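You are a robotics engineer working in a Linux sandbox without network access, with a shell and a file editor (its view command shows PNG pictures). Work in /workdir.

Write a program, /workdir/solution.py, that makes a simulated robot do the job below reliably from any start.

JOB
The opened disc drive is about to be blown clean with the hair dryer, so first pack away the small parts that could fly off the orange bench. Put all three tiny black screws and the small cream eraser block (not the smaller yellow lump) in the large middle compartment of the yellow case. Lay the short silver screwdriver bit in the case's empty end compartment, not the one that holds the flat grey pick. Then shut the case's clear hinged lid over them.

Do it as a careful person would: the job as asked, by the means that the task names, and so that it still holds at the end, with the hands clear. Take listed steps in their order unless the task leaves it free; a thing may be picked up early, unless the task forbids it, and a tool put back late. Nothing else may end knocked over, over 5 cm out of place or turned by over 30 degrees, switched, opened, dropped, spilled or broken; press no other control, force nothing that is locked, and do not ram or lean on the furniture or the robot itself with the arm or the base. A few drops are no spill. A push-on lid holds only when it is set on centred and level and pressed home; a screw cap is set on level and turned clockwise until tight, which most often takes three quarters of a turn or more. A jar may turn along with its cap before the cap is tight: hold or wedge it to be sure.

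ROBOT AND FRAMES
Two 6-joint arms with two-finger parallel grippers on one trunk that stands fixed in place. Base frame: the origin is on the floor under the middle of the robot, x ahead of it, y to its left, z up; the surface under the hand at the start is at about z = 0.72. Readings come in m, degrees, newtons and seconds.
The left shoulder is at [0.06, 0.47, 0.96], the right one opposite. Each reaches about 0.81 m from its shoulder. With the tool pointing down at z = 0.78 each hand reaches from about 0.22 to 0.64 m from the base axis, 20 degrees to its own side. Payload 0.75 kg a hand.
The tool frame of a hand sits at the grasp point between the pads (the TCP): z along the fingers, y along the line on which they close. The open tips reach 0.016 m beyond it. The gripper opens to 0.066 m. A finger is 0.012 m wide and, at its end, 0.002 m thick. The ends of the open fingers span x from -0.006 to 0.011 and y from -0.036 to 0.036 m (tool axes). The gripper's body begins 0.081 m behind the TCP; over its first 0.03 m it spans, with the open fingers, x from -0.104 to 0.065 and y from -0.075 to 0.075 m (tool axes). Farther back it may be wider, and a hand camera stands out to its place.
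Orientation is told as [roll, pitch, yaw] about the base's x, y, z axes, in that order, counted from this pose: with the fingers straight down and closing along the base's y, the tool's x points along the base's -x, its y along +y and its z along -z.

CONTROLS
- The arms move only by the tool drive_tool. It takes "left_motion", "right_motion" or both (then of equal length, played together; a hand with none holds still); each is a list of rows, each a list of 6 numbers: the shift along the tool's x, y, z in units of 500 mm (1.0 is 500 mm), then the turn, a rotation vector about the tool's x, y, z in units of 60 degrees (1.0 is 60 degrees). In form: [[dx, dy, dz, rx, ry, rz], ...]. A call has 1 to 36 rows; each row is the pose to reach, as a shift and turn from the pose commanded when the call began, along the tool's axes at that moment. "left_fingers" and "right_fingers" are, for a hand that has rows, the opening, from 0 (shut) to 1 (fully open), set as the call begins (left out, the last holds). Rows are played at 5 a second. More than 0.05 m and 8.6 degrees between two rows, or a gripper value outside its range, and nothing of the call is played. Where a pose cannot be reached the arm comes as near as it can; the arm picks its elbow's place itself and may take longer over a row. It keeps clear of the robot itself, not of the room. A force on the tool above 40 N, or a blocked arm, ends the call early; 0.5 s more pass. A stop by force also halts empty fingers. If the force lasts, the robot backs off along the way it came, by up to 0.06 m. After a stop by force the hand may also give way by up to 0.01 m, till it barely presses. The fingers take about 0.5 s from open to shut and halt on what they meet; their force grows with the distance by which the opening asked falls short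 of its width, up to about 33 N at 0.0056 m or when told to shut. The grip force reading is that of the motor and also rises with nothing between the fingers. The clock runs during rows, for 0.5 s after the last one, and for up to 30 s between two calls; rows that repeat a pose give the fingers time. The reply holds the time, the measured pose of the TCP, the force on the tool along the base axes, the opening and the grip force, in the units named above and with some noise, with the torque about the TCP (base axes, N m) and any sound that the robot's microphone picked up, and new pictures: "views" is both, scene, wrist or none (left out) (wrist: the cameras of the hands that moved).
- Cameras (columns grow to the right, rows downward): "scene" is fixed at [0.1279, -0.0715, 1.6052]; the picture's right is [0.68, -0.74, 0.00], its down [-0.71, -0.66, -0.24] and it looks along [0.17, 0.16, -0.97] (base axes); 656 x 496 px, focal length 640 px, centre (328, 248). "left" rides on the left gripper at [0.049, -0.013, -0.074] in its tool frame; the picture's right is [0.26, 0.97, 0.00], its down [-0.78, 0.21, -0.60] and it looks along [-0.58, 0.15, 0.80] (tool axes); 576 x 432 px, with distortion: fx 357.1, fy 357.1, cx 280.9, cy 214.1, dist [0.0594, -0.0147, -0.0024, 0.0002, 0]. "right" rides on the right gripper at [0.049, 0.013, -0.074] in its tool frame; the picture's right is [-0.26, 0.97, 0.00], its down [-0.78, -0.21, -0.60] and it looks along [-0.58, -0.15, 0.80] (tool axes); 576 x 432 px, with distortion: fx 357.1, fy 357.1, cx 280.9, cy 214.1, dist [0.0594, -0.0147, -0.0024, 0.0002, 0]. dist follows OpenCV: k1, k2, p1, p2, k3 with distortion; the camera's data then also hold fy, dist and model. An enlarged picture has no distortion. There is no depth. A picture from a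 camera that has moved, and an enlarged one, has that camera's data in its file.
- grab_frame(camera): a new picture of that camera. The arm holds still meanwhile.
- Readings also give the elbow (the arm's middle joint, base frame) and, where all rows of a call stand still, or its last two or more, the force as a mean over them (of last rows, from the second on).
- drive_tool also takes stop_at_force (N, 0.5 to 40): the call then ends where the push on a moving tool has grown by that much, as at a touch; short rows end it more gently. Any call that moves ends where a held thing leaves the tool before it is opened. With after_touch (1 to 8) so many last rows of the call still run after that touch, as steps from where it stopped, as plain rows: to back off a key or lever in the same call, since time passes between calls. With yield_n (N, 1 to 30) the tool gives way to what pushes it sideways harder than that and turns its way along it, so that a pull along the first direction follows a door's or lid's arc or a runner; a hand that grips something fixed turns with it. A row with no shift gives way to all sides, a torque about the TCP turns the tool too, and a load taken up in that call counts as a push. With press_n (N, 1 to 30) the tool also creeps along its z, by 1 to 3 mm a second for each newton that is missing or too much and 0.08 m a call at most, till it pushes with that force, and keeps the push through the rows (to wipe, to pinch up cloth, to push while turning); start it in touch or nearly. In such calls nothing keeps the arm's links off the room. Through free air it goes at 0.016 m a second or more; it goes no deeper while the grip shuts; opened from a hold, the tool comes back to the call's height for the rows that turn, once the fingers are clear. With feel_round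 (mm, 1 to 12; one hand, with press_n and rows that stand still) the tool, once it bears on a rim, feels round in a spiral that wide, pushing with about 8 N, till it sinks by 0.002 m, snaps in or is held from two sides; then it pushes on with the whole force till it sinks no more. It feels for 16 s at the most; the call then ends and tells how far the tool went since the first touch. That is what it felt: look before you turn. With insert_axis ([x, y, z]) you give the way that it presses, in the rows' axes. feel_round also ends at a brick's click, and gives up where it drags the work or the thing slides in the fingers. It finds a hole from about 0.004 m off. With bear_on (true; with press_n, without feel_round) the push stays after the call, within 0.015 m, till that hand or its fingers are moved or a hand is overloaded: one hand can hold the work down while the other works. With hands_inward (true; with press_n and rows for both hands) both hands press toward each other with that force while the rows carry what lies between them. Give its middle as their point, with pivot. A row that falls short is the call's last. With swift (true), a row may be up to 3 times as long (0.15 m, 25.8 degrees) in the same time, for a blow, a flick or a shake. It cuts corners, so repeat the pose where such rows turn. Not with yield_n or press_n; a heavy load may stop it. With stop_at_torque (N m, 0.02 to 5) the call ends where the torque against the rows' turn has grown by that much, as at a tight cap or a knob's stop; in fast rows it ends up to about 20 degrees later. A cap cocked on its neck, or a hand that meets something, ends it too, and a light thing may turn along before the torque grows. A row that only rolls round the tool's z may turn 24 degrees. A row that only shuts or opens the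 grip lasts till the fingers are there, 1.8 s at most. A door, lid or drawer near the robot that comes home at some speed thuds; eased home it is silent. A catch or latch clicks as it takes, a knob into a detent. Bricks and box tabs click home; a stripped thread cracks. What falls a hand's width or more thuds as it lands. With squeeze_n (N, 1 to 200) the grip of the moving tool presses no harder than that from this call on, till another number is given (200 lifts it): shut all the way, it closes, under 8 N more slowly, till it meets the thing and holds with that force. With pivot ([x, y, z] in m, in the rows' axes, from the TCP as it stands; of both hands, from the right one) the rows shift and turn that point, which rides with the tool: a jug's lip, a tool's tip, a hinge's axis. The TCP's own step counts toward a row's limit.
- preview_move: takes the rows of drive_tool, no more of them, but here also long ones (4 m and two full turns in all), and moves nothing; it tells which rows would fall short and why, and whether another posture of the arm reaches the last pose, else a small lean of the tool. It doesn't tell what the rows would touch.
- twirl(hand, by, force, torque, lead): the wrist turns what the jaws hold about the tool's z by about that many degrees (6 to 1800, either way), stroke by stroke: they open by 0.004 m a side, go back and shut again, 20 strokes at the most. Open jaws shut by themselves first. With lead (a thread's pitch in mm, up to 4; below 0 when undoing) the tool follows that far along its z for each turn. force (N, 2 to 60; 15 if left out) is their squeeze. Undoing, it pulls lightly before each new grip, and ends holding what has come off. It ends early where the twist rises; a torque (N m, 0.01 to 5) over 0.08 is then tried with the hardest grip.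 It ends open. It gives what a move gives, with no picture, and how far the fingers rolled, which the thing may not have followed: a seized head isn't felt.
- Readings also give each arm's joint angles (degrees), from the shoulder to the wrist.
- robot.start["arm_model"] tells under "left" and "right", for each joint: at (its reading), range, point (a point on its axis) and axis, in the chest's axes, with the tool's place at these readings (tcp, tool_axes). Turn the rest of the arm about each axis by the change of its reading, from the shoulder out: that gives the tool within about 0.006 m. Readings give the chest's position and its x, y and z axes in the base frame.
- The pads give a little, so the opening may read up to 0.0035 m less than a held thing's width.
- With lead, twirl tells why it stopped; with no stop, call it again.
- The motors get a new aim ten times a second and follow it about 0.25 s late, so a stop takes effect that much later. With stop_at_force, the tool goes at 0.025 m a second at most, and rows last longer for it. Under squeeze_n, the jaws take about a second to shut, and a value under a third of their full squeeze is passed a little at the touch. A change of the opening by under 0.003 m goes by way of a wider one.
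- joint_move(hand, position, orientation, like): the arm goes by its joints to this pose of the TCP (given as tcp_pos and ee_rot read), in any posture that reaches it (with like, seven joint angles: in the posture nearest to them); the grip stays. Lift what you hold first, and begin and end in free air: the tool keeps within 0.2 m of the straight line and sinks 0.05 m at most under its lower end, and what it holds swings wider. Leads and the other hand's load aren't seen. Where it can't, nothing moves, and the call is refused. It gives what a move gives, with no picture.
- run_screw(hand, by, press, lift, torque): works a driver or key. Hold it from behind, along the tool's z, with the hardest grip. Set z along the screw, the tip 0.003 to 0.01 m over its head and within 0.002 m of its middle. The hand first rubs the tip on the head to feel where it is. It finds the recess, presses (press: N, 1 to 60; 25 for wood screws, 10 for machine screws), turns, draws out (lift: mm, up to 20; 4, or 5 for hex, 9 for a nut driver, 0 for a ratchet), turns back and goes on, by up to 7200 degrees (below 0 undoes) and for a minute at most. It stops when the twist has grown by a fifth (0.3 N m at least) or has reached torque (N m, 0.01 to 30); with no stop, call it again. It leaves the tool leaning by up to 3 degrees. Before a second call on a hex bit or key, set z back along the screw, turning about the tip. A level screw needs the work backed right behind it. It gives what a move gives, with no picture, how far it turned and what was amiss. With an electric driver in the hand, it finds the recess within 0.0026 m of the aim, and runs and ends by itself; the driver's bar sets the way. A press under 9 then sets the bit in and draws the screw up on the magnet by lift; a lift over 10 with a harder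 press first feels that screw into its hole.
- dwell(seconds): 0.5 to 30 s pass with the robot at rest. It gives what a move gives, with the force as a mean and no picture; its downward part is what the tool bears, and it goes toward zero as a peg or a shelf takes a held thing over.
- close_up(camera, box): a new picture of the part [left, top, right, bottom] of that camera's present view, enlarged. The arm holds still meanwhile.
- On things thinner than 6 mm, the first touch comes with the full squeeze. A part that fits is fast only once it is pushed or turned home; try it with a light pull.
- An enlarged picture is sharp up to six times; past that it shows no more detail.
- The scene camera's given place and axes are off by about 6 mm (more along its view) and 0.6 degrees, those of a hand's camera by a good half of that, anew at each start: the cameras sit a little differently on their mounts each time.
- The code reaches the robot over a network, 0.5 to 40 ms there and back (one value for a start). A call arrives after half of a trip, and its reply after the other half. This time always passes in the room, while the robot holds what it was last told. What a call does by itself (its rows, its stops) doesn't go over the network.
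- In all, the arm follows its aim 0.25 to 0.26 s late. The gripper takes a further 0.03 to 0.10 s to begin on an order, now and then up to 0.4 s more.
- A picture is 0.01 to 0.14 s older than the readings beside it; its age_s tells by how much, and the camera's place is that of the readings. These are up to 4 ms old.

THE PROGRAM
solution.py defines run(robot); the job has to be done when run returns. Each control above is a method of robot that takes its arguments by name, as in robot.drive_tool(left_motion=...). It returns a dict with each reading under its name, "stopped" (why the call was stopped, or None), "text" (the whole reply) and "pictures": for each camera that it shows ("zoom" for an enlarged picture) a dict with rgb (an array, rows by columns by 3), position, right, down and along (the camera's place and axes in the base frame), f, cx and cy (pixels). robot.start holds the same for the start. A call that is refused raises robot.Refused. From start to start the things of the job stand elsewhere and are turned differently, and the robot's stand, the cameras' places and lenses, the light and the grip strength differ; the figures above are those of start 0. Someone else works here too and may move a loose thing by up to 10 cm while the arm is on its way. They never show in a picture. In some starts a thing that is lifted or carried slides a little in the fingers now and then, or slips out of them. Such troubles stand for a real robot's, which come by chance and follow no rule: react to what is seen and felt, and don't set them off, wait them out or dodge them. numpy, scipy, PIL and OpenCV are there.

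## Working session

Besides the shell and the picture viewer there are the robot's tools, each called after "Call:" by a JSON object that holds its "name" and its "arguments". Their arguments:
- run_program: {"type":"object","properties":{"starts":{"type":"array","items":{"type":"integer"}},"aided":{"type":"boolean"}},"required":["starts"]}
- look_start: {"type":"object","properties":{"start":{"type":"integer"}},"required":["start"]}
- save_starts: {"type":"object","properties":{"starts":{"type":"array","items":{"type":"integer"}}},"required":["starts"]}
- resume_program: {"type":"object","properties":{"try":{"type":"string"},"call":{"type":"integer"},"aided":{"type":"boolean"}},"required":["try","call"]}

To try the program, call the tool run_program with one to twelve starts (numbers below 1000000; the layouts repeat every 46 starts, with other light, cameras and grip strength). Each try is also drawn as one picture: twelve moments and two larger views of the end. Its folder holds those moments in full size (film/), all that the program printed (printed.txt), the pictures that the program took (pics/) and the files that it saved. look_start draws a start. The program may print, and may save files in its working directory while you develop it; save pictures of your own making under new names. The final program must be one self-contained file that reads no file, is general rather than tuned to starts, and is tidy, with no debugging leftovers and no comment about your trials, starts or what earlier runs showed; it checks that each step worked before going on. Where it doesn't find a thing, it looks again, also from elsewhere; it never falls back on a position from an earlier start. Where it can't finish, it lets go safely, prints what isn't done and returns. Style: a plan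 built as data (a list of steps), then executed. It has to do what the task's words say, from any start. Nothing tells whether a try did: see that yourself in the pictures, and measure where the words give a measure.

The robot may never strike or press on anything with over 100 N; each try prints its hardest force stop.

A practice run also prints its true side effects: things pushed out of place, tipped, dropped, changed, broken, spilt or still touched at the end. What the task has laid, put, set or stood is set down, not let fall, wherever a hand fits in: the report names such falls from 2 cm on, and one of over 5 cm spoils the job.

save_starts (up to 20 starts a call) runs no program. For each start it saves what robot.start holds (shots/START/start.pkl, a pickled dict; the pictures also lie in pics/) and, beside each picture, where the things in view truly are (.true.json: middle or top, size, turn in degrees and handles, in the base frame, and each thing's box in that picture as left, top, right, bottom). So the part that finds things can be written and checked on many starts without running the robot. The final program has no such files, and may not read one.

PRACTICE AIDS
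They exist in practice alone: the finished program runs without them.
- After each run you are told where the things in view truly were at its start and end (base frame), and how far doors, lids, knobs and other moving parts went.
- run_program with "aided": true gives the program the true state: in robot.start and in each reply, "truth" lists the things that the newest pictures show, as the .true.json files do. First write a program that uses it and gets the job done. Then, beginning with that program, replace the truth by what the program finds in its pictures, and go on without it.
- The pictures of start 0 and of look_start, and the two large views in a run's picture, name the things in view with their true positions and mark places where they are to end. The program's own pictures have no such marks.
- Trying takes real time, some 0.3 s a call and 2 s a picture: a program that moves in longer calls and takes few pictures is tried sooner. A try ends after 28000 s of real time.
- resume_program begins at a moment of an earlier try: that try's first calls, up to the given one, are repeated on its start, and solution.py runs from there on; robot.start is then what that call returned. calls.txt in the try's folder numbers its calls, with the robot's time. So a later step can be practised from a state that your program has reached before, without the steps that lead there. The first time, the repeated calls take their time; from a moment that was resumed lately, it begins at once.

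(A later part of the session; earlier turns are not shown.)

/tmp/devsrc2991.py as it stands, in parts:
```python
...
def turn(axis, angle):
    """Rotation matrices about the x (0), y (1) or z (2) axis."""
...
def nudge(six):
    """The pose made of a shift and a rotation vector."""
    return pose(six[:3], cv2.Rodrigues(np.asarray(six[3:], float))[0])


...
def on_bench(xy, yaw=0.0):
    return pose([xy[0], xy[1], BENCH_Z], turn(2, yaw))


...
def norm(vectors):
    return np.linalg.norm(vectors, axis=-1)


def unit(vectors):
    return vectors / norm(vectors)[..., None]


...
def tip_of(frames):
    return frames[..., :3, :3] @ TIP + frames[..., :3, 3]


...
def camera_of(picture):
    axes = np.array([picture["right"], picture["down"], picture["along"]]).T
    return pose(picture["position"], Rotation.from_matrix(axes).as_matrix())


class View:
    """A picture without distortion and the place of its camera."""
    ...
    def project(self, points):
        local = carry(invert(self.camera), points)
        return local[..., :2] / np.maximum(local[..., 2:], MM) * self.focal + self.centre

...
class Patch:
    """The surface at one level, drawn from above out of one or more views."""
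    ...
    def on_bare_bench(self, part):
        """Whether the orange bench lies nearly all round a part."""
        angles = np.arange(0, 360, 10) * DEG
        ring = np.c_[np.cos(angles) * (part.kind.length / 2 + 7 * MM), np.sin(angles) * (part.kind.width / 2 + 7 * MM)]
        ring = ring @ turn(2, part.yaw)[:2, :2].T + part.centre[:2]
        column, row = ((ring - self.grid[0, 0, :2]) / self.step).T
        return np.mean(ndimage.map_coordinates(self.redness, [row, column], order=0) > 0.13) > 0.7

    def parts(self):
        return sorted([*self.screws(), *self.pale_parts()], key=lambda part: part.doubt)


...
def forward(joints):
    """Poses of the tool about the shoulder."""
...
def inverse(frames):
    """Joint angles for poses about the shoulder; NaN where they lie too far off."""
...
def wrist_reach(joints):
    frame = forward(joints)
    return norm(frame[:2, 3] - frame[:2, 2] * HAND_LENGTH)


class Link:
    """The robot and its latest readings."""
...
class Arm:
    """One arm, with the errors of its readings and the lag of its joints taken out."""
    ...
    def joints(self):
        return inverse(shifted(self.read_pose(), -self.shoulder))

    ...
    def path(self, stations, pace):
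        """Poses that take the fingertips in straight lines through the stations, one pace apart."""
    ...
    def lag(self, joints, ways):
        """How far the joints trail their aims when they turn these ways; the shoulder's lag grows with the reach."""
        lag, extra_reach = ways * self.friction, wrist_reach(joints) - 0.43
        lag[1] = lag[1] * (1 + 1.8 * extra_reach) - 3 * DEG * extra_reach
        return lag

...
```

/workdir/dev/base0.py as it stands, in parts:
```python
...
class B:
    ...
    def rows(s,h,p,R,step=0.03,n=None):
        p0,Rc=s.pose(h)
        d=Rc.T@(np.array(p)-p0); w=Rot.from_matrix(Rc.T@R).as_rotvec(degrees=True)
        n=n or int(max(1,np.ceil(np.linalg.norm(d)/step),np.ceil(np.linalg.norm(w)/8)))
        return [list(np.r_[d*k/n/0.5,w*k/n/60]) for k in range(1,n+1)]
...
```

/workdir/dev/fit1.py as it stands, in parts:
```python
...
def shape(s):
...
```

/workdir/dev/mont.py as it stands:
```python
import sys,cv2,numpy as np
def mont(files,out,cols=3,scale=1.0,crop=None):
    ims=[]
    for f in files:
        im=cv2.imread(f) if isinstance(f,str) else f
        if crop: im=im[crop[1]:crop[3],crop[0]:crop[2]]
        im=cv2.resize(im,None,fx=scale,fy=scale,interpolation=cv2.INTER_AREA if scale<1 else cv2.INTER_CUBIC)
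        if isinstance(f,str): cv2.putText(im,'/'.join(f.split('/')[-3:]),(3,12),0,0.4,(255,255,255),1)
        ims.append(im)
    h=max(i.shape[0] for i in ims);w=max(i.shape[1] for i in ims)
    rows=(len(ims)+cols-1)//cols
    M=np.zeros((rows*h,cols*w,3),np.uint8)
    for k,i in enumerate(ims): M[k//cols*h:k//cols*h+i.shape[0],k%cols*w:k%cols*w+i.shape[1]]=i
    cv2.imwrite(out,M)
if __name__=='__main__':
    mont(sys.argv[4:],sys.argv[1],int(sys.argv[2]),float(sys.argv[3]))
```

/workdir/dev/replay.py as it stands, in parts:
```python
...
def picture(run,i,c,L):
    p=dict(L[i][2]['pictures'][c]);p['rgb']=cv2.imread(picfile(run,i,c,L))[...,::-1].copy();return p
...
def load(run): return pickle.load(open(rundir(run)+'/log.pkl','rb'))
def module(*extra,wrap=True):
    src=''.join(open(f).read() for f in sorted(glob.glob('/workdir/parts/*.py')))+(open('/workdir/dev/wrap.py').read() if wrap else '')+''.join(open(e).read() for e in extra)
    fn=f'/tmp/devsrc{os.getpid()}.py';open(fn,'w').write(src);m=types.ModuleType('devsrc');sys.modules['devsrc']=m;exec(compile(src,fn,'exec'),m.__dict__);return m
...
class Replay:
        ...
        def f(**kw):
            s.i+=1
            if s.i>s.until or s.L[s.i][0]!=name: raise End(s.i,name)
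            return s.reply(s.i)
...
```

View /workdir/view/a.png

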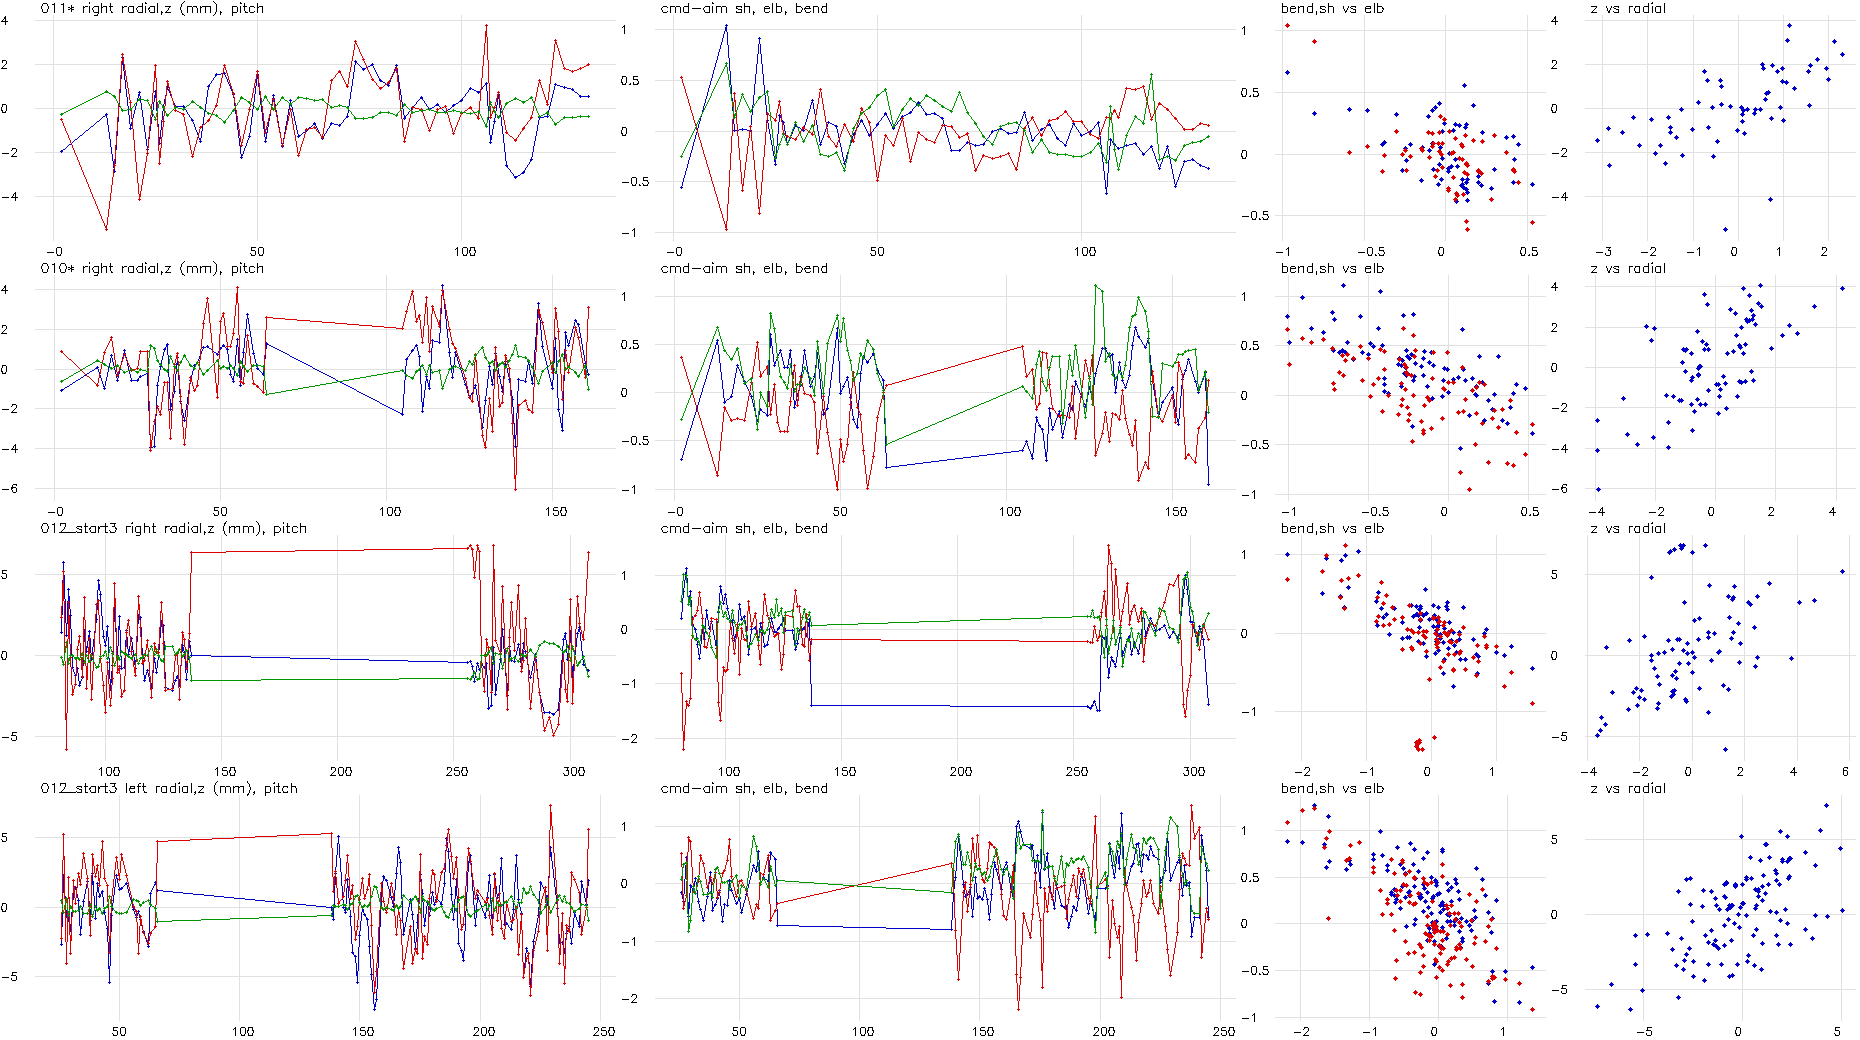

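```bash
cd /workdir && cat > /tmp/a.py <<'E'
import sys;sys.path.insert(0,'dev')
from replay import *
np.set_printoptions(precision=2,suppress=True,linewidth=200,sign=' ',floatmode='fixed')
m=module(wrap=False)
for run,side in [('011*','right'),('010*','right'),('012_start3','right'),('012_start3','left')]:
    L=load(run);rows=[]
    arm=m.Arm(m.Link(Replay(run)),side);C=m.forward(arm.joints())
    for i,(n,kw,r,x) in enumerate(L):
        if n=='joint_move' and kw['hand']==side: rows=[];C=m.forward(arm.joints())
        if 'left_tcp_pos' in r: arm.link.readings=r
        if n=='drive_tool' and side+'_motion' in kw:
            row=np.array(kw[side+'_motion'][-1]);C=C@m.nudge(np.r_[row[:3]*.5,row[3:]*60*m.DEG])
            q=arm.joints();F=np.array(r[side+'_force']);aim=m.inverse(C)
            w=lambda q:(lambda f:f[:3,3]-f[:3,2]*.2)(m.forward(q))
            J=np.array([(w(q+np.eye(6)[k]*1e-5)-w(q))/1e-5 for k in range(3)])
            rows.append(np.r_[aim,q,J@F,i,len(kw[side+'_motion']),m.wrist_reach(q)])
    A=np.array(rows);aim,q,tau=A[:,:6],A[:,6:12],A[:,12:15];re=A[:,17]-.43
    def res(p):
        c=m.inverse(m.nudge(np.r_[p[6:9]*1e-3,0,0,0])@m.forward(aim));lag=(c-q)/m.DEG
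        lag[:,1]+=tau[:,1]*p[0]+p[2]+p[4]*re;lag[:,2]+=tau[:,2]*p[1]+p[3]+p[5]*re;lag[:,4]+=p[9]
        return np.nan_to_num(lag[:,[1,2,4]])
    p=m.least_squares(lambda p:res(p).ravel(),[.3,.3]+[0]*8,loss='soft_l1',f_scale=.2).x;R=res(p)
    print(run,side,p,R.std(0))
    if run=='010*':
        for k in range(14,50): print(int(A[k,15]),int(A[k,16]),'daim',(aim[k]-aim[k-1])[[1,2,4]]/m.DEG,'dq',(q[k]-q[k-1])[[1,2,4]]/m.DEG,'tau',tau[k,1:],'res',R[k],'elb',round(q[k,2]/m.DEG))
E
python /tmp/a.py
```

```text
011* right [ 0.44  0.16 -0.31  0.38  2.00 -0.17 -0.11  2.54 -0.25 -0.15] [ 0.16  0.18  0.23]
010* right [ 0.37  0.11 -0.30  0.10  3.29  0.02  1.56  0.39 -2.39  0.32] [ 0.24  0.32  0.29]
33 2 daim [-0.26  0.29  0.00] dq [-0.16  0.32 -0.06] tau [ 3.42 -1.42] res [-0.04  0.12  0.20] elb 62
34 2 daim [-0.12  0.00 -0.00] dq [-0.09  0.16 -0.07] tau [ 3.53  0.68] res [-0.03  0.20  0.27] elb 62
35 2 daim [-0.07 -0.58  0.00] dq [-0.04 -0.22  0.26] tau [ 3.10  1.41] res [-0.22 -0.08  0.01] elb 62
36 2 daim [ 2.44 -0.19  0.00] dq [ 0.01 -0.02 -0.29] tau [-2.23 -1.31] res [ 0.24 -0.60  0.32] elb 62
37 2 daim [ 0.10  0.10 -0.00] dq [ 0.21 -0.09  0.07] tau [-2.31  1.71] res [ 0.11 -0.07  0.25] elb 62
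38 2 daim [ 0.27 -0.23  0.00] dq [ 0.00  0.00  0.00] tau [-3.40  0.67] res [-0.02 -0.42  0.25] elb 62
39 1 daim [-0.47  0.19  0.00] dq [ 0.08 -0.15  0.17] tau [-2.86 -1.43] res [-0.36 -0.31  0.07] elb 62
41 6 daim [ 0.00  0.00 -0.00] dq [-0.02  0.03 -0.11] tau [-1.84 -0.75] res [ 0.03 -0.26  0.19] elb 62
42 5 daim [-4.96 -0.56  3.74] dq [-2.59 -0.47  3.56] tau [ 4.74  1.41] res [ 0.08 -0.02  0.31] elb 61
43 2 daim [-0.12 -0.32  0.00] dq [ 0.01 -0.77  0.56] tau [ 4.40  2.42] res [-0.17  0.54 -0.25] elb 60
45 8 daim [ 3.70 -2.01  0.14] dq [ 0.96 -1.46 -0.40] tau [-1.69  1.89] res [ 0.41 -0.26  0.39] elb 59
46 2 daim [ 0.13 -0.57  0.00] dq [ 0.23 -0.94  0.52] tau [-1.58  1.90] res [ 0.35  0.11 -0.13] elb 58
49 4 daim [-2.92  3.04 -3.13] dq [-0.39  2.26 -2.84] tau [ 3.35 -0.60] res [-0.38  0.68 -0.45] elb 60
50 2 daim [ 2.64  0.57  0.00] dq [-0.06  0.99 -0.27] tau [-2.50 -1.93] res [ 0.14  0.07 -0.15] elb 61
51 2 daim [ 0.04 -0.54 -0.00] dq [ 0.44 -0.46  0.24] tau [-1.55  2.02] res [ 0.10  0.43 -0.39] elb 61
52 2 daim [-2.58  0.15  0.00] dq [-0.38  0.18 -0.33] tau [ 4.55  0.24] res [ 0.16  0.24 -0.09] elb 61
53 2 daim [-0.06  0.19  0.00] dq [-0.40  0.50 -0.10] tau [ 4.15 -1.19] res [ 0.35 -0.23  0.01] elb 61
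54 2 daim [ 2.15  0.13 -0.00] dq [ 0.07  0.40 -0.20] tau [-1.21 -1.92] res [ 0.44 -0.62  0.24] elb 62
55 2 daim [ 0.14 -0.43 -0.00] dq [-0.03 -0.48  0.07] tau [-1.47  2.19] res [ 0.52 -0.12  0.17] elb 61
56 6 daim [ 2.26 -0.76 -1.58] dq [ 2.37 -0.91 -1.37] tau [-2.76  1.18] res [-0.05 -0.12 -0.01] elb 60
57 2 daim [-2.44  0.57 -0.00] dq [-0.01  0.02 -0.05] tau [ 3.72 -1.26] res [-0.07  0.20  0.01] elb 60
58 2 daim [-0.30  0.53  0.00] dq [-0.15  0.32  0.18] tau [ 4.36  1.22] res [ 0.01  0.70 -0.17] elb 61
60 4 daim [ 0.00  0.00  0.00] dq [-0.06  0.15 -0.09] tau [ 3.89 -1.12] res [-0.10  0.29 -0.09] elb 61
61 7 daim [-2.76 -0.78  3.45] dq [-2.75 -0.19  3.20] tau [ 4.44  1.40] res [ 0.07  0.02  0.13] elb 61
63 7 daim [-8.05 -5.00 13.03] dq [-8.09 -4.65 12.86] tau [ 4.62  2.53] res [ 0.10 -0.02  0.20] elb 56
64 13 daim [-65.64  72.28  -8.60] dq [-67.30  72.07  -9.16] tau [ 2.41 -1.21] res [-0.07  0.22  0.29] elb 128
105 9 daim [ 40.18 -24.26 -16.25] dq [ 38.95 -23.63 -15.65] tau [-1.67  1.79] res [ 0.16 -0.33 -0.03] elb 105
106 7 daim [ 13.23   3.96 -16.12] dq [ 13.21   3.42 -16.18] tau [-2.01 -1.16] res [ 0.12 -0.28  0.14] elb 108
108 4 daim [ 2.88 -0.65 -2.78] dq [ 2.91 -0.33 -2.84] tau [-1.39  2.03] res [ 0.33 -0.28  0.23] elb 108
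109 2 daim [-1.64  0.58 -0.00] dq [ 0.16 -0.10  0.35] tau [ 2.56 -1.41] res [ 0.01  0.03 -0.14] elb 108
110 3 daim [ 2.64  0.23 -0.89] dq [ 0.91  0.32 -0.75] tau [-2.21 -1.02] res [-0.04 -0.05 -0.25] elb 108
111 2 daim [ 0.08 -0.99  0.00] dq [ 0.04 -0.30 -0.32] tau [-2.21  1.06] res [-0.00 -0.50  0.07] elb 108
112 2 daim [ 0.24 -0.06 -0.00] dq [ 0.05 -0.04 -0.09] tau [-1.83  1.48] res [ 0.34 -0.47  0.16] elb 108
113 2 daim [ 0.25 -0.09  0.00] dq [ 0.30 -0.36  0.24] tau [-3.27  2.05] res [-0.24 -0.14 -0.08] elb 107
114 1 daim [-0.29  0.00  0.00] dq [ 0.06 -0.26  0.11] tau [-1.63  1.97] res [ 0.03  0.11 -0.19] elb 107
116 6 daim [ 0.00  0.00  0.00] dq [ 0.04 -0.22  0.00] tau [-2.04  0.18] res [-0.17  0.13 -0.19] elb 107
012_start3 right [ 0.37  0.16  1.03  0.20  4.08  0.15 -0.83  0.12  0.21  0.17] [ 0.33  0.65  0.33]
012_start3 left [ 0.35  0.22  0.87  1.00  1.51  2.33 -0.12 -3.49  1.58 -0.42] [ 0.36  0.59  0.36]
```

```bash
cd /workdir
python - <<'E'
import sys;sys.path.insert(0,'dev')
from replay import *
for r in ('012_start3','010_start0'):
    L=load(r);print([(i,e[3].get('by')) for i,e in enumerate(L) if e[2]['pictures'] and e[3].get('by') in('locate_case','lid','lay')])
import json,glob
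S={}
for f in glob.glob('shots/*/pics/000_*.true.json'):
    for t in json.load(open(f))['things']: S.setdefault(t['name'],[]).append(t)
print([(k,len(v),v[0].get('size')) for k,v in S.items()])
E
RAW=1 python dev/show.py 012_start3 3 0.9 247 301 304 306 310 64
```

```text
[(4, 'locate_case'), (61, 'lay'), (64, 'lay'), (240, 'lay'), (243, 'lay'), (247, 'locate_case'), (269, 'lid'), (272, 'lid'), (277, 'lid'), (282, 'lid'), (284, 'lid'), (286, 'lid'), (288, 'lid'), (290, 'lid'), (292, 'lid'), (294, 'lid'), (296, 'lid'), (302, 'lid'), (305, 'lid'), (307, 'lid'), (310, 'locate_case')]
[(4, 'locate_case'), (59, 'lay'), (62, 'lay'), (156, 'lay'), (159, 'lay'), (189, 'locate_case')]
[('screw case middle well', 156, [0.064, 0.056]), ('laptop screw', 210, [0.005, 0.004, 0.007]), ('eraser', 156, [0.026, 0.012, 0.007]), ('driver bit', 156, [0.04, 0.007, 0.007]), ('screw case near well', 156, [0.064, 0.02]), ('clear case lid', 156, None), ('laser sled', 81, None), ('near memory clip', 132, None), ('drive spindle', 48, None), ('memory module', 96, [0.03, 0.068, 0.003]), ('disc drive', 42, [0.128, 0.128, 0.011]), ('disc tray', 33, None), ('opened laptop', 63, [0.334, 0.228, 0.024]), ('black laptop lid', 51, None), ('far memory clip', 15, None), ('prying pick', 147, [0.025, 0.022, 0.001]), ('screw case', 144, [0.078, 0.134, 0.018]), ('red meter plug', 72, [0.007, 0.007, 0.012]), ('test lead', 111, None), ('zero knob', 78, None), ('hair dryer cord', 87, None), ('network plug', 54, [0.031, 0.013, 0.009]), ('mains tester', 69, [0.141, 0.016, 0.016]), ('range dial', 36, None), ('flat screwdriver', 63, [0.208, 0.018, 0.018]), ('rosin lump', 24, [0.018, 0.011, 0.006]), ('solder coil', 15, [0.036, 0.034, 0.003]), ('silver laptop lid', 9, None), ('silver laptop', 3, [0.361, 0.271, 0.014]), ('multimeter',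 6, [0.1, 0.148, 0.035]), ('black meter plug', 3, [0.007, 0.007, 0.012]), ('tweezer arm', 3, None), ('tweezers', 3, [0.105, 0.008, 0.001])]Traceback (most recent call last):
  File "/workdir/dev/show.py", line 21, in <module>
    ims+=[draw(run,i,L,not os.environ.get('RAW')) for i in ([int(a)] if a.isdigit() else [i for i,e in enumerate(L) if e[3].get('by')==a and 'camera' in e[3]])]
          ~~~~^^^^^^^^^^^^^^^^^^^^^^^^^^^^^^^^^^^
  File "/workdir/dev/show.py", line 7, in draw
    v=view(m,run,i,L);x=L[i][3];im=np.ascontiguousarray(v.rgb[...,::-1].astype(np.uint8))
  File "/workdir/dev/replay.py", line 25, in view
    c=next(iter(L[i][2]['pictures']));x=L[i][3];v=m.View(picture(run,i,c,L),x['camera'])
StopIteration
```

```bash
cd /workdir && RAW=1 python dev/show.py 012_start3 3 0.9 247 310 243 302 305 307 && python - <<'E'
import json,glob,numpy as np,pickle,sys
sys.path.insert(0,'dev');from replay import *
m=module(wrap=False)
rows={};
for s in range(46):
    t={}
    for c in ['scene','left','right']:
        for x in json.load(open(f'shots/{s}/pics/000_{c}.true.json'))['things']: t[(x['name'],tuple(x.get('centre',x.get('top'))))]=x
    g=lambda n:[np.array(x.get('centre',x.get('top'))) for x in t.values() if x['name']==n]
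    a,b=g('screw case middle well')[0],g('screw case near well')[0];u=m.unit((a-b)[:2]);c=a[:2]+u*.005;R=np.array([u,[-u[1],u[0]]])
    st=pickle.load(open(f'shots/{s}/start.pkl','rb'));p=st['pictures']['scene'];v=m.View(p,m.camera_of(p))
    for n in('laptop screw','eraser','driver bit','rosin lump','network plug','mains tester','solder coil','tweezers','red meter plug'):
        for q in g(n):
            px=v.project(q);rows.setdefault(n,[]).append((*np.rint(R@(q[:2]-c)*1000).astype(int).tolist(),int(min(*px,*(np.array(v.rgb.shape[1::-1])-px)))))
for n,r in rows.items():
    r=np.array(r);print(n,len(r),r.min(0),r.max(0),'dist',np.hypot(r[:,0],r[:,1]).min().round(),np.hypot(r[:,0],r[:,1]).max().round())
print([r[:2] for r in rows['laptop screw']])
print([x for x in t.values() if 'well' in x['name'] or 'clear' in x['name']])
E
```

```text
6
eraser 46 [-104   20   62] [ 69 228 247] dist 79.0 237.0
driver bit 46 [-176  -33   81] [ 52 235 247] dist 79.0 266.0
red meter plug 21 [164 384 -50] [178 391 141] dist 423.0 424.0
laptop screw 59 [-175 -257   50] [ 66 285 239] dist 63.0 290.0
network plug 15 [123 425  31] [129 428 164] dist 444.0 445.0
mains tester 21 [ 242 -139 -163] [ 243 -139  109] dist 279.0 280.0
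rosin lump 8 [ 212 -371 -249] [ 212 -371  -10] dist 427.0 427.0
solder coil 5 [ 241 -395 -288] [ 241 -395  -29] dist 463.0 463.0
tweezers 1 [ 263 -391 -108] [ 263 -391 -108] dist 471.0 471.0
[(-6, 63), (-50, -81), (16, -149), (-140, 76), (-28, -61), (-67, 266), (-39, 69), (-103, -96), (35, 95), (-1, 135), (-78, 175), (-57, -257), (-54, 260), (-24, 68), (-89, 260), (-7, -79), (63, -222), (60, -196), (-52, -93), (41, -204), (23, 79), (60, 154), (-87, -10), (56, 240), (66, -122), (56, 128), (19, -198), (-175, -129), (-7, 80), (-141, -123), (57, -147), (51, 201), (-151, 179), (41, 108), (-156, -68), (-77, 275), (-46, 249), (-73, 194), (-108, -63), (34, 225), (61, -243), (-144, -116), (-64, -109), (-43, 127), (-53, -131), (20, -242), (57, 199), (-107, 253), (57, 193), (-101, 131), (-175, 215), (50, -164), (-154, -95), (-40, 110), (-108, -83), (-121, 176), (-68, 63), (-14, -188), (-56, 285)]
[{'name': 'screw case middle well', 'top': [0.475, -0.072, 0.723], 'size': [0.064, 0.056], 'yaw': -90.0}, {'name': 'screw case near well', 'top': [0.433, -0.072, 0.723], 'size': [0.064, 0.02], 'yaw': -90.0}, {'name': 'clear case lid', 'centre': [0.48, -0.126, 0.774], 'moves': 'turns', 'axis': [1.0, 0.0, 0.0], 'pivot': [0.48, -0.111, 0.737], 'now': 110.0, 'shut_open': [0.0, 180.0], 'box': [366, 91, 402, 279]}]
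```

View /workdir/view/a.png

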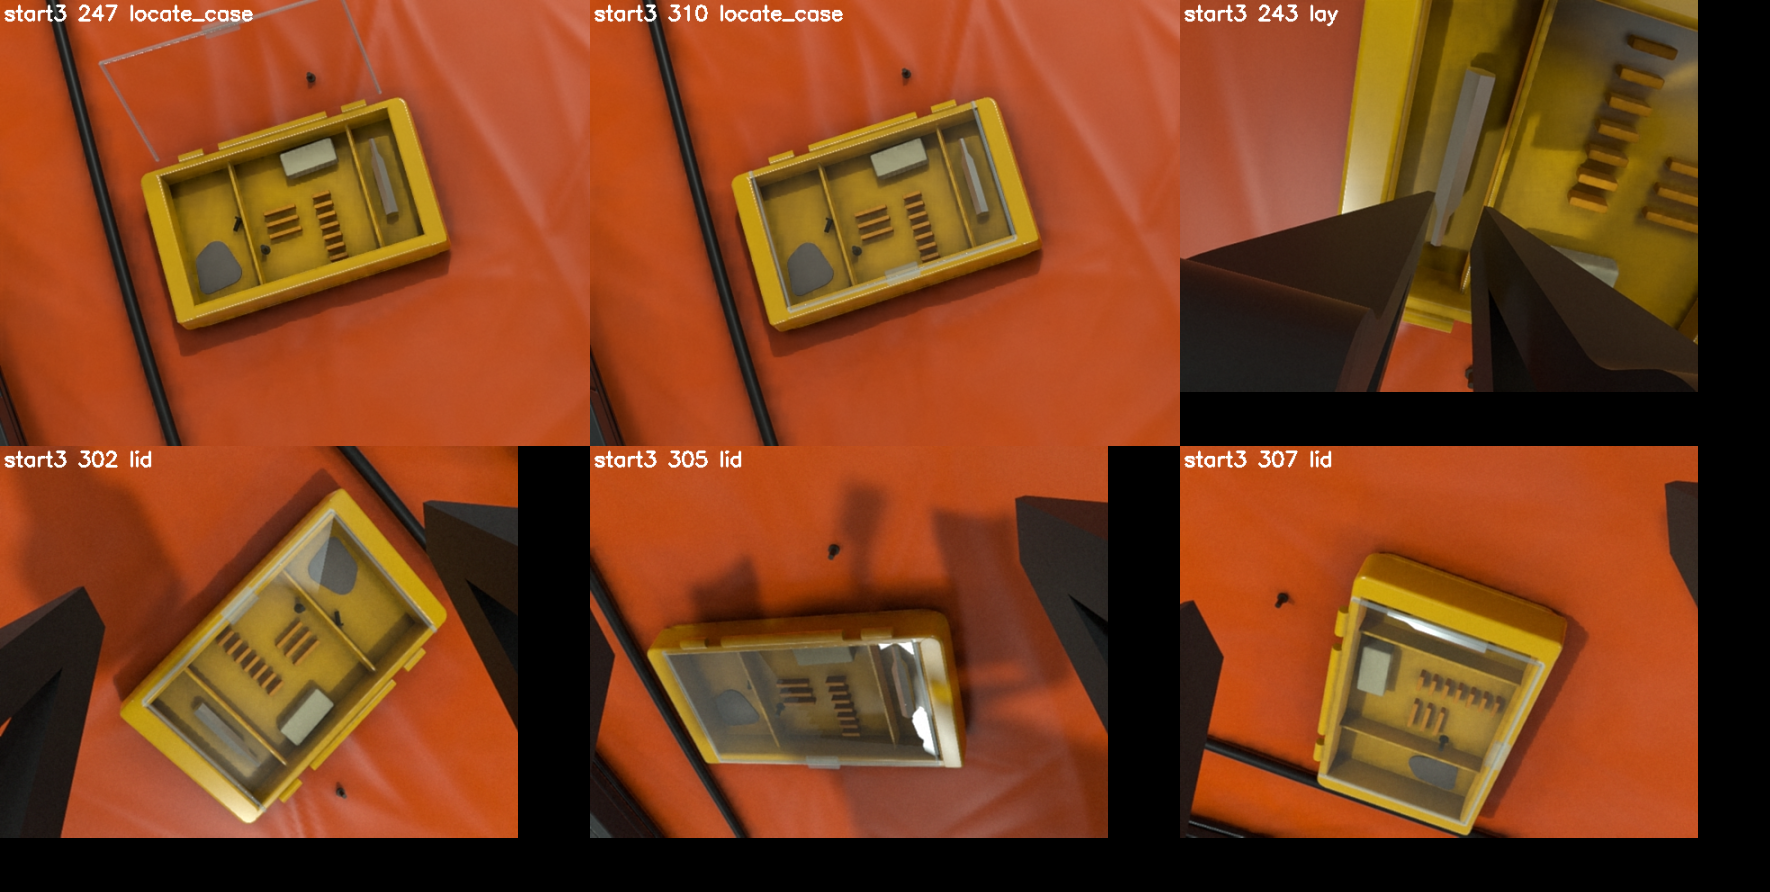

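```bash
cd /workdir && cat > dev/surveys.py <<'E'
"""surveys(run) yields (index, case, views, whole) of each logged survey"""
from replay import *
def surveys(m,run):
    L=load(run);views=[]
    for i,e in enumerate(L):
        x=e[3]
        if 'camera' in x and 'tool' not in x:
            if e[0]=='grab_frame': views=[]
            views.append(i)
        if 'fix' in x:
            V=[]
            for k in views:
                p=picture(run,k,next(iter(L[k][2]['pictures'])),L);V.append(m.View(p,x['fix']@m.camera_of(p)))
            yield i,x['case'],V,[L[k][3].get('by') for k in views]
E
cat > /tmp/a.py <<'E'
import sys;sys.path.insert(0,'dev')
from surveys import *
from mont import mont
m=module(wrap=False);ims=[]
for run in ('010*','012_start3','012_start41'):
    i,case,V,by=next(surveys(m,run))
    P=m.Patch(V[2:],m.on_bench(m.WORK_MIDDLE),*m.WORK_HALF,.0005)
    for p in P.parts():
        if P.on_bare_bench(p):
            c,r=np.rint((p.centre[:2]-P.grid[0,0,:2])/P.step).astype(int)
            im=cv2.resize(cv2.getRectSubPix(P.rgb[...,::-1].astype(np.uint8),(120,120),(int(c),int(r))),(200,200))
            cv2.putText(im,f'{p.kind.name} {p.doubt:.2f} {np.rint(p.centre[:2]*1000).astype(int)}',(2,12),0,.45,(255,255,255));ims.append(im)
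mont(ims,'view/a.png',8)
E
python /tmp/a.py
```

```text
(no output)
```

View /workdir/view/a.png

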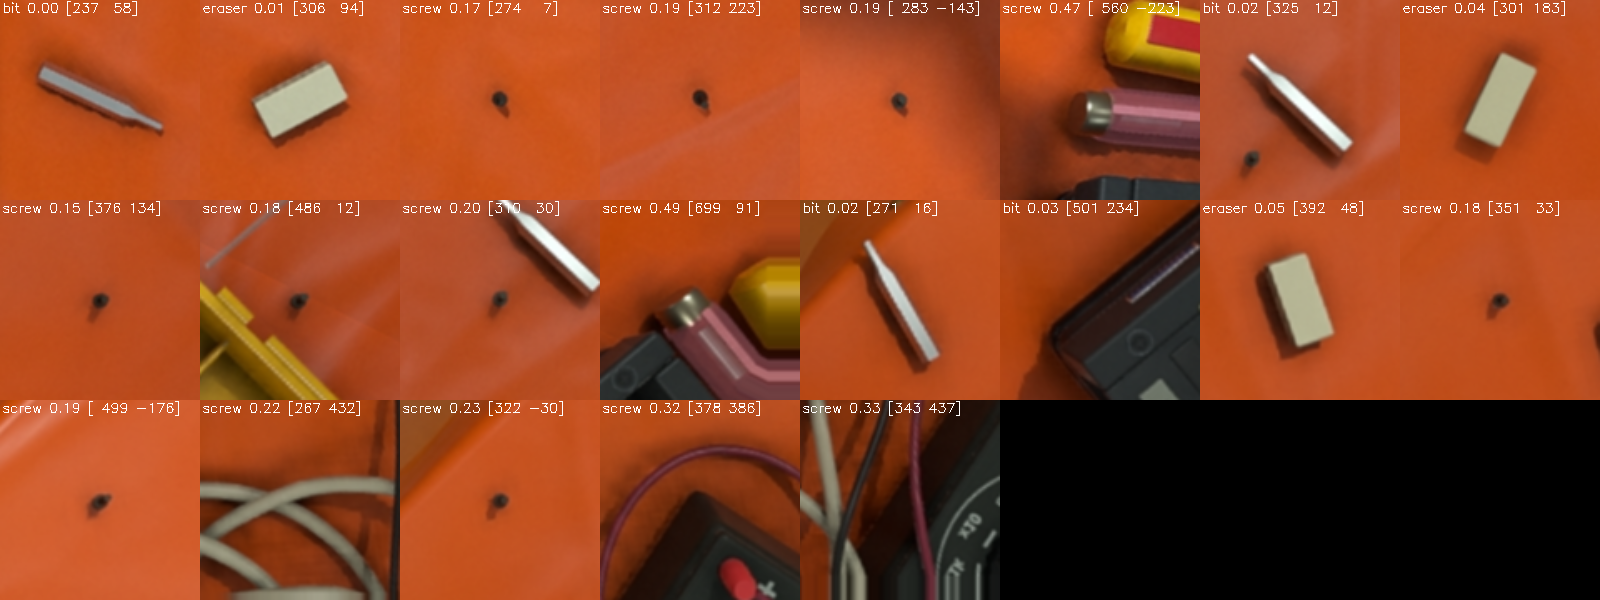

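```bash
cd /workdir && cat > dev/lagfit.py <<'E'
import sys;sys.path.insert(0,'/workdir/dev')
from replay import *
np.set_printoptions(precision=2,suppress=True,linewidth=200,sign=' ',floatmode='fixed')
m=module(wrap=False);D=[]
for run in [r for a in sys.argv[1:] for r in sorted(glob.glob('/workdir/runs/'+a))]:
    L=load(run)
    for side in ('left','right'):
        S=[]
        for n,kw,r,x in L:
            if n=='joint_move' and kw['hand']==side: S=[]
            if 'path' in x and x['side']==side:
                q=x['q'];J=np.array([(m.tip_of(m.forward(q+np.eye(6)[k]*1e-5))-m.tip_of(m.forward(q)))/1e-5 for k in range(6)]).T
                J=m.turn(2,-q[0])@J*m.DEG*1000
                if x['tip'][2]>.723 and not x.get('press') and m.wrist_reach(q)>.27: S.append(((x['aim']-q)/m.DEG,x['ways'],m.wrist_reach(q)-.43,J,x['tip'][2]<.77))
        if len(S)>15: D.append(S)
def run(p,show=False):
    out=[]
    for S in D:
        fr=p[:6].copy();f=lambda w,e:w*fr*[1,1+p[6]*e,1,1,1,1]-np.array([0,p[7]*e,0,0,0,0])
        lead=np.mean([l-f(w,e) for l,w,e,_,_ in S[:4]],0);o=[]
        for lag,w,e,J,low in S:
            miss=lag-lead-f(w,e)
            if low: o.append(J@miss)
            lead=lead+p[8]*miss;fr[1]+=p[9]*miss[1]*w[1]
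        out+=o
        if show: print(len(o),np.sqrt(np.mean(np.square(o),0)),fr[1].round(2),lead)
    return np.array(out)
p0=np.array([.17,1.1,.15,.12,.2,.17,1.8,3,.4,.1])
for g in (1,.4,.2): p0[8]=g;print(g,np.sqrt((run(p0)**2).mean(0)))
p=m.least_squares(lambda p:np.r_[run(p).ravel(),p-p0],p0).x;print(p,np.sqrt((run(p,True)**2).mean(0)))
E
python dev/lagfit.py '010*' '012*'
```

```text
Traceback (most recent call last):
  File "/workdir/dev/lagfit.py", line 14, in <module>
    if x['tip'][2]>.723 and not x.get('press') and m.wrist_reach(q)>.27: S.append(((x['aim']-q)/m.DEG,x['ways'],m.wrist_reach(q)-.43,J,x['tip'][2]<.77))
                                                                                                      ~^^^^^^^^
KeyError: 'ways'
```

```bash
cd /workdir && python dev/lagfit.py '012*'
```

```text
1 [ 2.71  1.02  3.13]
0.4 [ 2.37  0.97  2.66]
0.2 [ 2.27  1.06  2.60]
76 [ 1.66  1.00  1.65] 1.15 [-0.12 -1.26 -0.20 -0.16 -0.21 -0.01]
46 [ 1.79  0.81  2.81] 1.03 [-0.02 -1.30 -0.32 -0.05 -0.17 -0.03]
34 [ 1.03  0.63  1.77] 1.07 [-0.06 -1.39 -0.14  0.05 -0.18  0.01]
14 [ 0.79  0.56  1.87] 1.09 [ 0.03 -1.28 -0.49  0.10  0.04 -0.05]
[ 0.12  1.01  0.34  0.06  0.01 -0.02  1.01  3.23  0.44  0.03] [ 1.54  0.85  2.06]
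```

```bash
cd /workdir && cat > /tmp/a.py <<'E'
import sys;sys.path.insert(0,'dev')
from replay import *
R=[]
for run in sorted(glob.glob('/workdir/runs/*')):
    try:L=load(run)
    except Exception: continue
    for e in L:
        try:
            n,kw,r=e[:3]
            for s in('left','right'):
                if s+'_motion' in kw: R.append((r[s+'_joint angles'][3],r[s+'_joint angles'][1],np.linalg.norm(r[s+'_force'])))
            if r['stopped']: print(run,r['stopped'])
            if 'heard' in r['text']: k=[k for k in r if not k.startswith(('left','right'))]
        except Exception: pass
R=np.array(R);print(k)
for a in range(20,130,5):
    s=(R[:,0]>=a)&(R[:,0]<a+5)
    if s.any(): print(a,s.sum(),R[s,2].max().round(),np.percentile(R[s,2],80).round(),'sh',R[s,1].max())
import pickle
for s in range(0,52,4):
    st=pickle.load(open(f'shots/{s}/start.pkl','rb'));print(s,st['chest position'],st['arm_model']['left']['point'][1],st['chest axes'][0],st['left_joint angles'],st['right_joint angles'])
print(st['arm_model']['left']['range'])
E
python /tmp/a.py
```

```text
['stopped', 'text', 'clock', 'chest position', 'chest axes', 'heard', 'truth', 'pictures']
20 3 7.0 7.0 sh 63.6
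25 12 32.0 30.0 sh 63.8
30 10 34.0 31.0 sh 61.4
35 9 39.0 31.0 sh 58.8
40 40 35.0 28.0 sh 65.6
45 76 34.0 29.0 sh 65.2
50 75 34.0 27.0 sh 63.9
55 69 31.0 27.0 sh 64.0
60 66 28.0 23.0 sh 59.2
65 45 27.0 24.0 sh 54.5
70 25 25.0 23.0 sh 52.3
75 26 24.0 21.0 sh 49.9
80 44 29.0 20.0 sh 47.4
85 22 22.0 20.0 sh 44.0
90 107 29.0 14.0 sh 43.0
95 53 20.0 16.0 sh 40.6
100 5 18.0 17.0 sh 23.0
105 18 18.0 13.0 sh 35.0
110 5 17.0 15.0 sh 16.7
115 2 17.0 16.0 sh 9.3
120 46 26.0 14.0 sh 29.2
125 43 14.0 13.0 sh 6.1
0 [0.0, 0.0001, 0.9599] [0.06, 0.47, 0.0] [1.0, -0.0002, 0.0] [43.0, 19.5, 0.0, 87.9, 0.0, 73.4, 42.9] [41.7, 12.1, 0.0, 83.6, 0.0, 84.9, 41.9]
4 [-0.0, 0.0001, 0.9599] [0.06, 0.47, 0.0] [1.0, -0.0002, 0.0] [46.1, 28.9, 0.0, 68.2, 0.0, 83.8, 45.9] [52.0, 17.1, 0.0, 80.6, -0.1, 82.9, 51.9]
8 [0.0, 0.0001, 0.96] [0.06, 0.47, 0.0] [1.0, 0.0, 0.0] [51.4, 14.6, 0.0, 81.6, 0.0, 84.5, 51.3] [31.4, 11.6, 0.0, 87.8, 0.1, 81.2, 31.2]
12 [0.0001, 0.0001, 0.9601] [0.06, 0.47, 0.0] [1.0, -0.0002, 0.0] [51.2, 13.7, 0.0, 83.3, 0.0, 83.7, 51.1] [34.4, 20.3, 0.0, 91.2, 0.0, 69.2, 34.2]
16 [-0.0001, -0.0, 0.96] [0.06, 0.47, 0.0] [1.0, 0.0, 0.0] [45.0, 26.3, 0.0, 78.6, 0.0, 76.0, 44.8] [42.0, 13.4, 0.0, 83.7, 0.1, 83.6, 41.9]
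20 [-0.0001, 0.0001, 0.9598] [0.06, 0.47, 0.0] [1.0, 0.0, 0.0] [44.7, 24.1, 0.0, 74.8, 0.0, 82.0, 44.5] [45.5, 28.9, 0.0, 77.3, 0.0, 74.6, 45.4]
24 [0.0002, 0.0, 0.9601] [0.06, 0.47, 0.0] [1.0, -0.0002, 0.0] [44.0, 21.4, 0.0, 76.8, 0.1, 82.6, 43.8] [24.4, 16.9, 0.0, 95.8, 0.2, 67.9, 24.3]
28 [0.0, -0.0, 0.9601] [0.06, 0.47, 0.0] [1.0, -0.0002, 0.0] [52.6, 20.1, 0.0, 70.9, 0.0, 89.7, 52.5] [45.0, 26.4, 0.0, 78.6, 0.0, 75.9, 44.9]
32 [0.0, 0.0, 0.9598] [0.06, 0.47, 0.0] [1.0, -0.0002, 0.0] [43.5, 19.9, 0.0, 83.5, 0.1, 77.2, 43.4] [43.0, 17.3, 0.0, 81.5, 0.0, 82.0, 42.9]
36 [-0.0, -0.0002, 0.9599] [0.06, 0.47, 0.0] [1.0, 0.0, 0.0] [43.7, 21.8, 0.0, 83.9, 0.0, 75.1, 43.6] [53.1, 22.4, 0.0, 69.9, 0.0, 88.5, 53.0]
40 [-0.0001, -0.0, 0.9597] [0.06, 0.47, 0.0] [1.0, 0.0, 0.0] [52.9, 22.0, 0.0, 75.0, 0.0, 83.8, 52.8] [34.0, 20.8, 0.0, 88.7, -0.1, 71.2, 33.9]
44 [-0.0, -0.0001, 0.9599] [0.06, 0.47, 0.0] [1.0, -0.0002, 0.0] [46.3, 30.6, 0.0, 70.9, 0.0, 79.2, 46.1] [30.7, 14.8, 0.0, 95.5, -0.1, 70.4, 30.5]
48 [0.0, -0.0001, 0.9599] [0.06, 0.47, 0.0] [1.0, 0.0, 0.0] [51.8, 16.1, 0.0, 77.7, 0.1, 87.0, 51.7] [44.7, 25.5, 0.0, 80.4, 0.1, 74.8, 44.5]
[[-175.0, 175.0], [-104.0, 70.0], [0.0, 0.0], [2.0, 178.0], [-175.0, 175.0], [-105.0, 126.0], [-175.0, 175.0]]
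```

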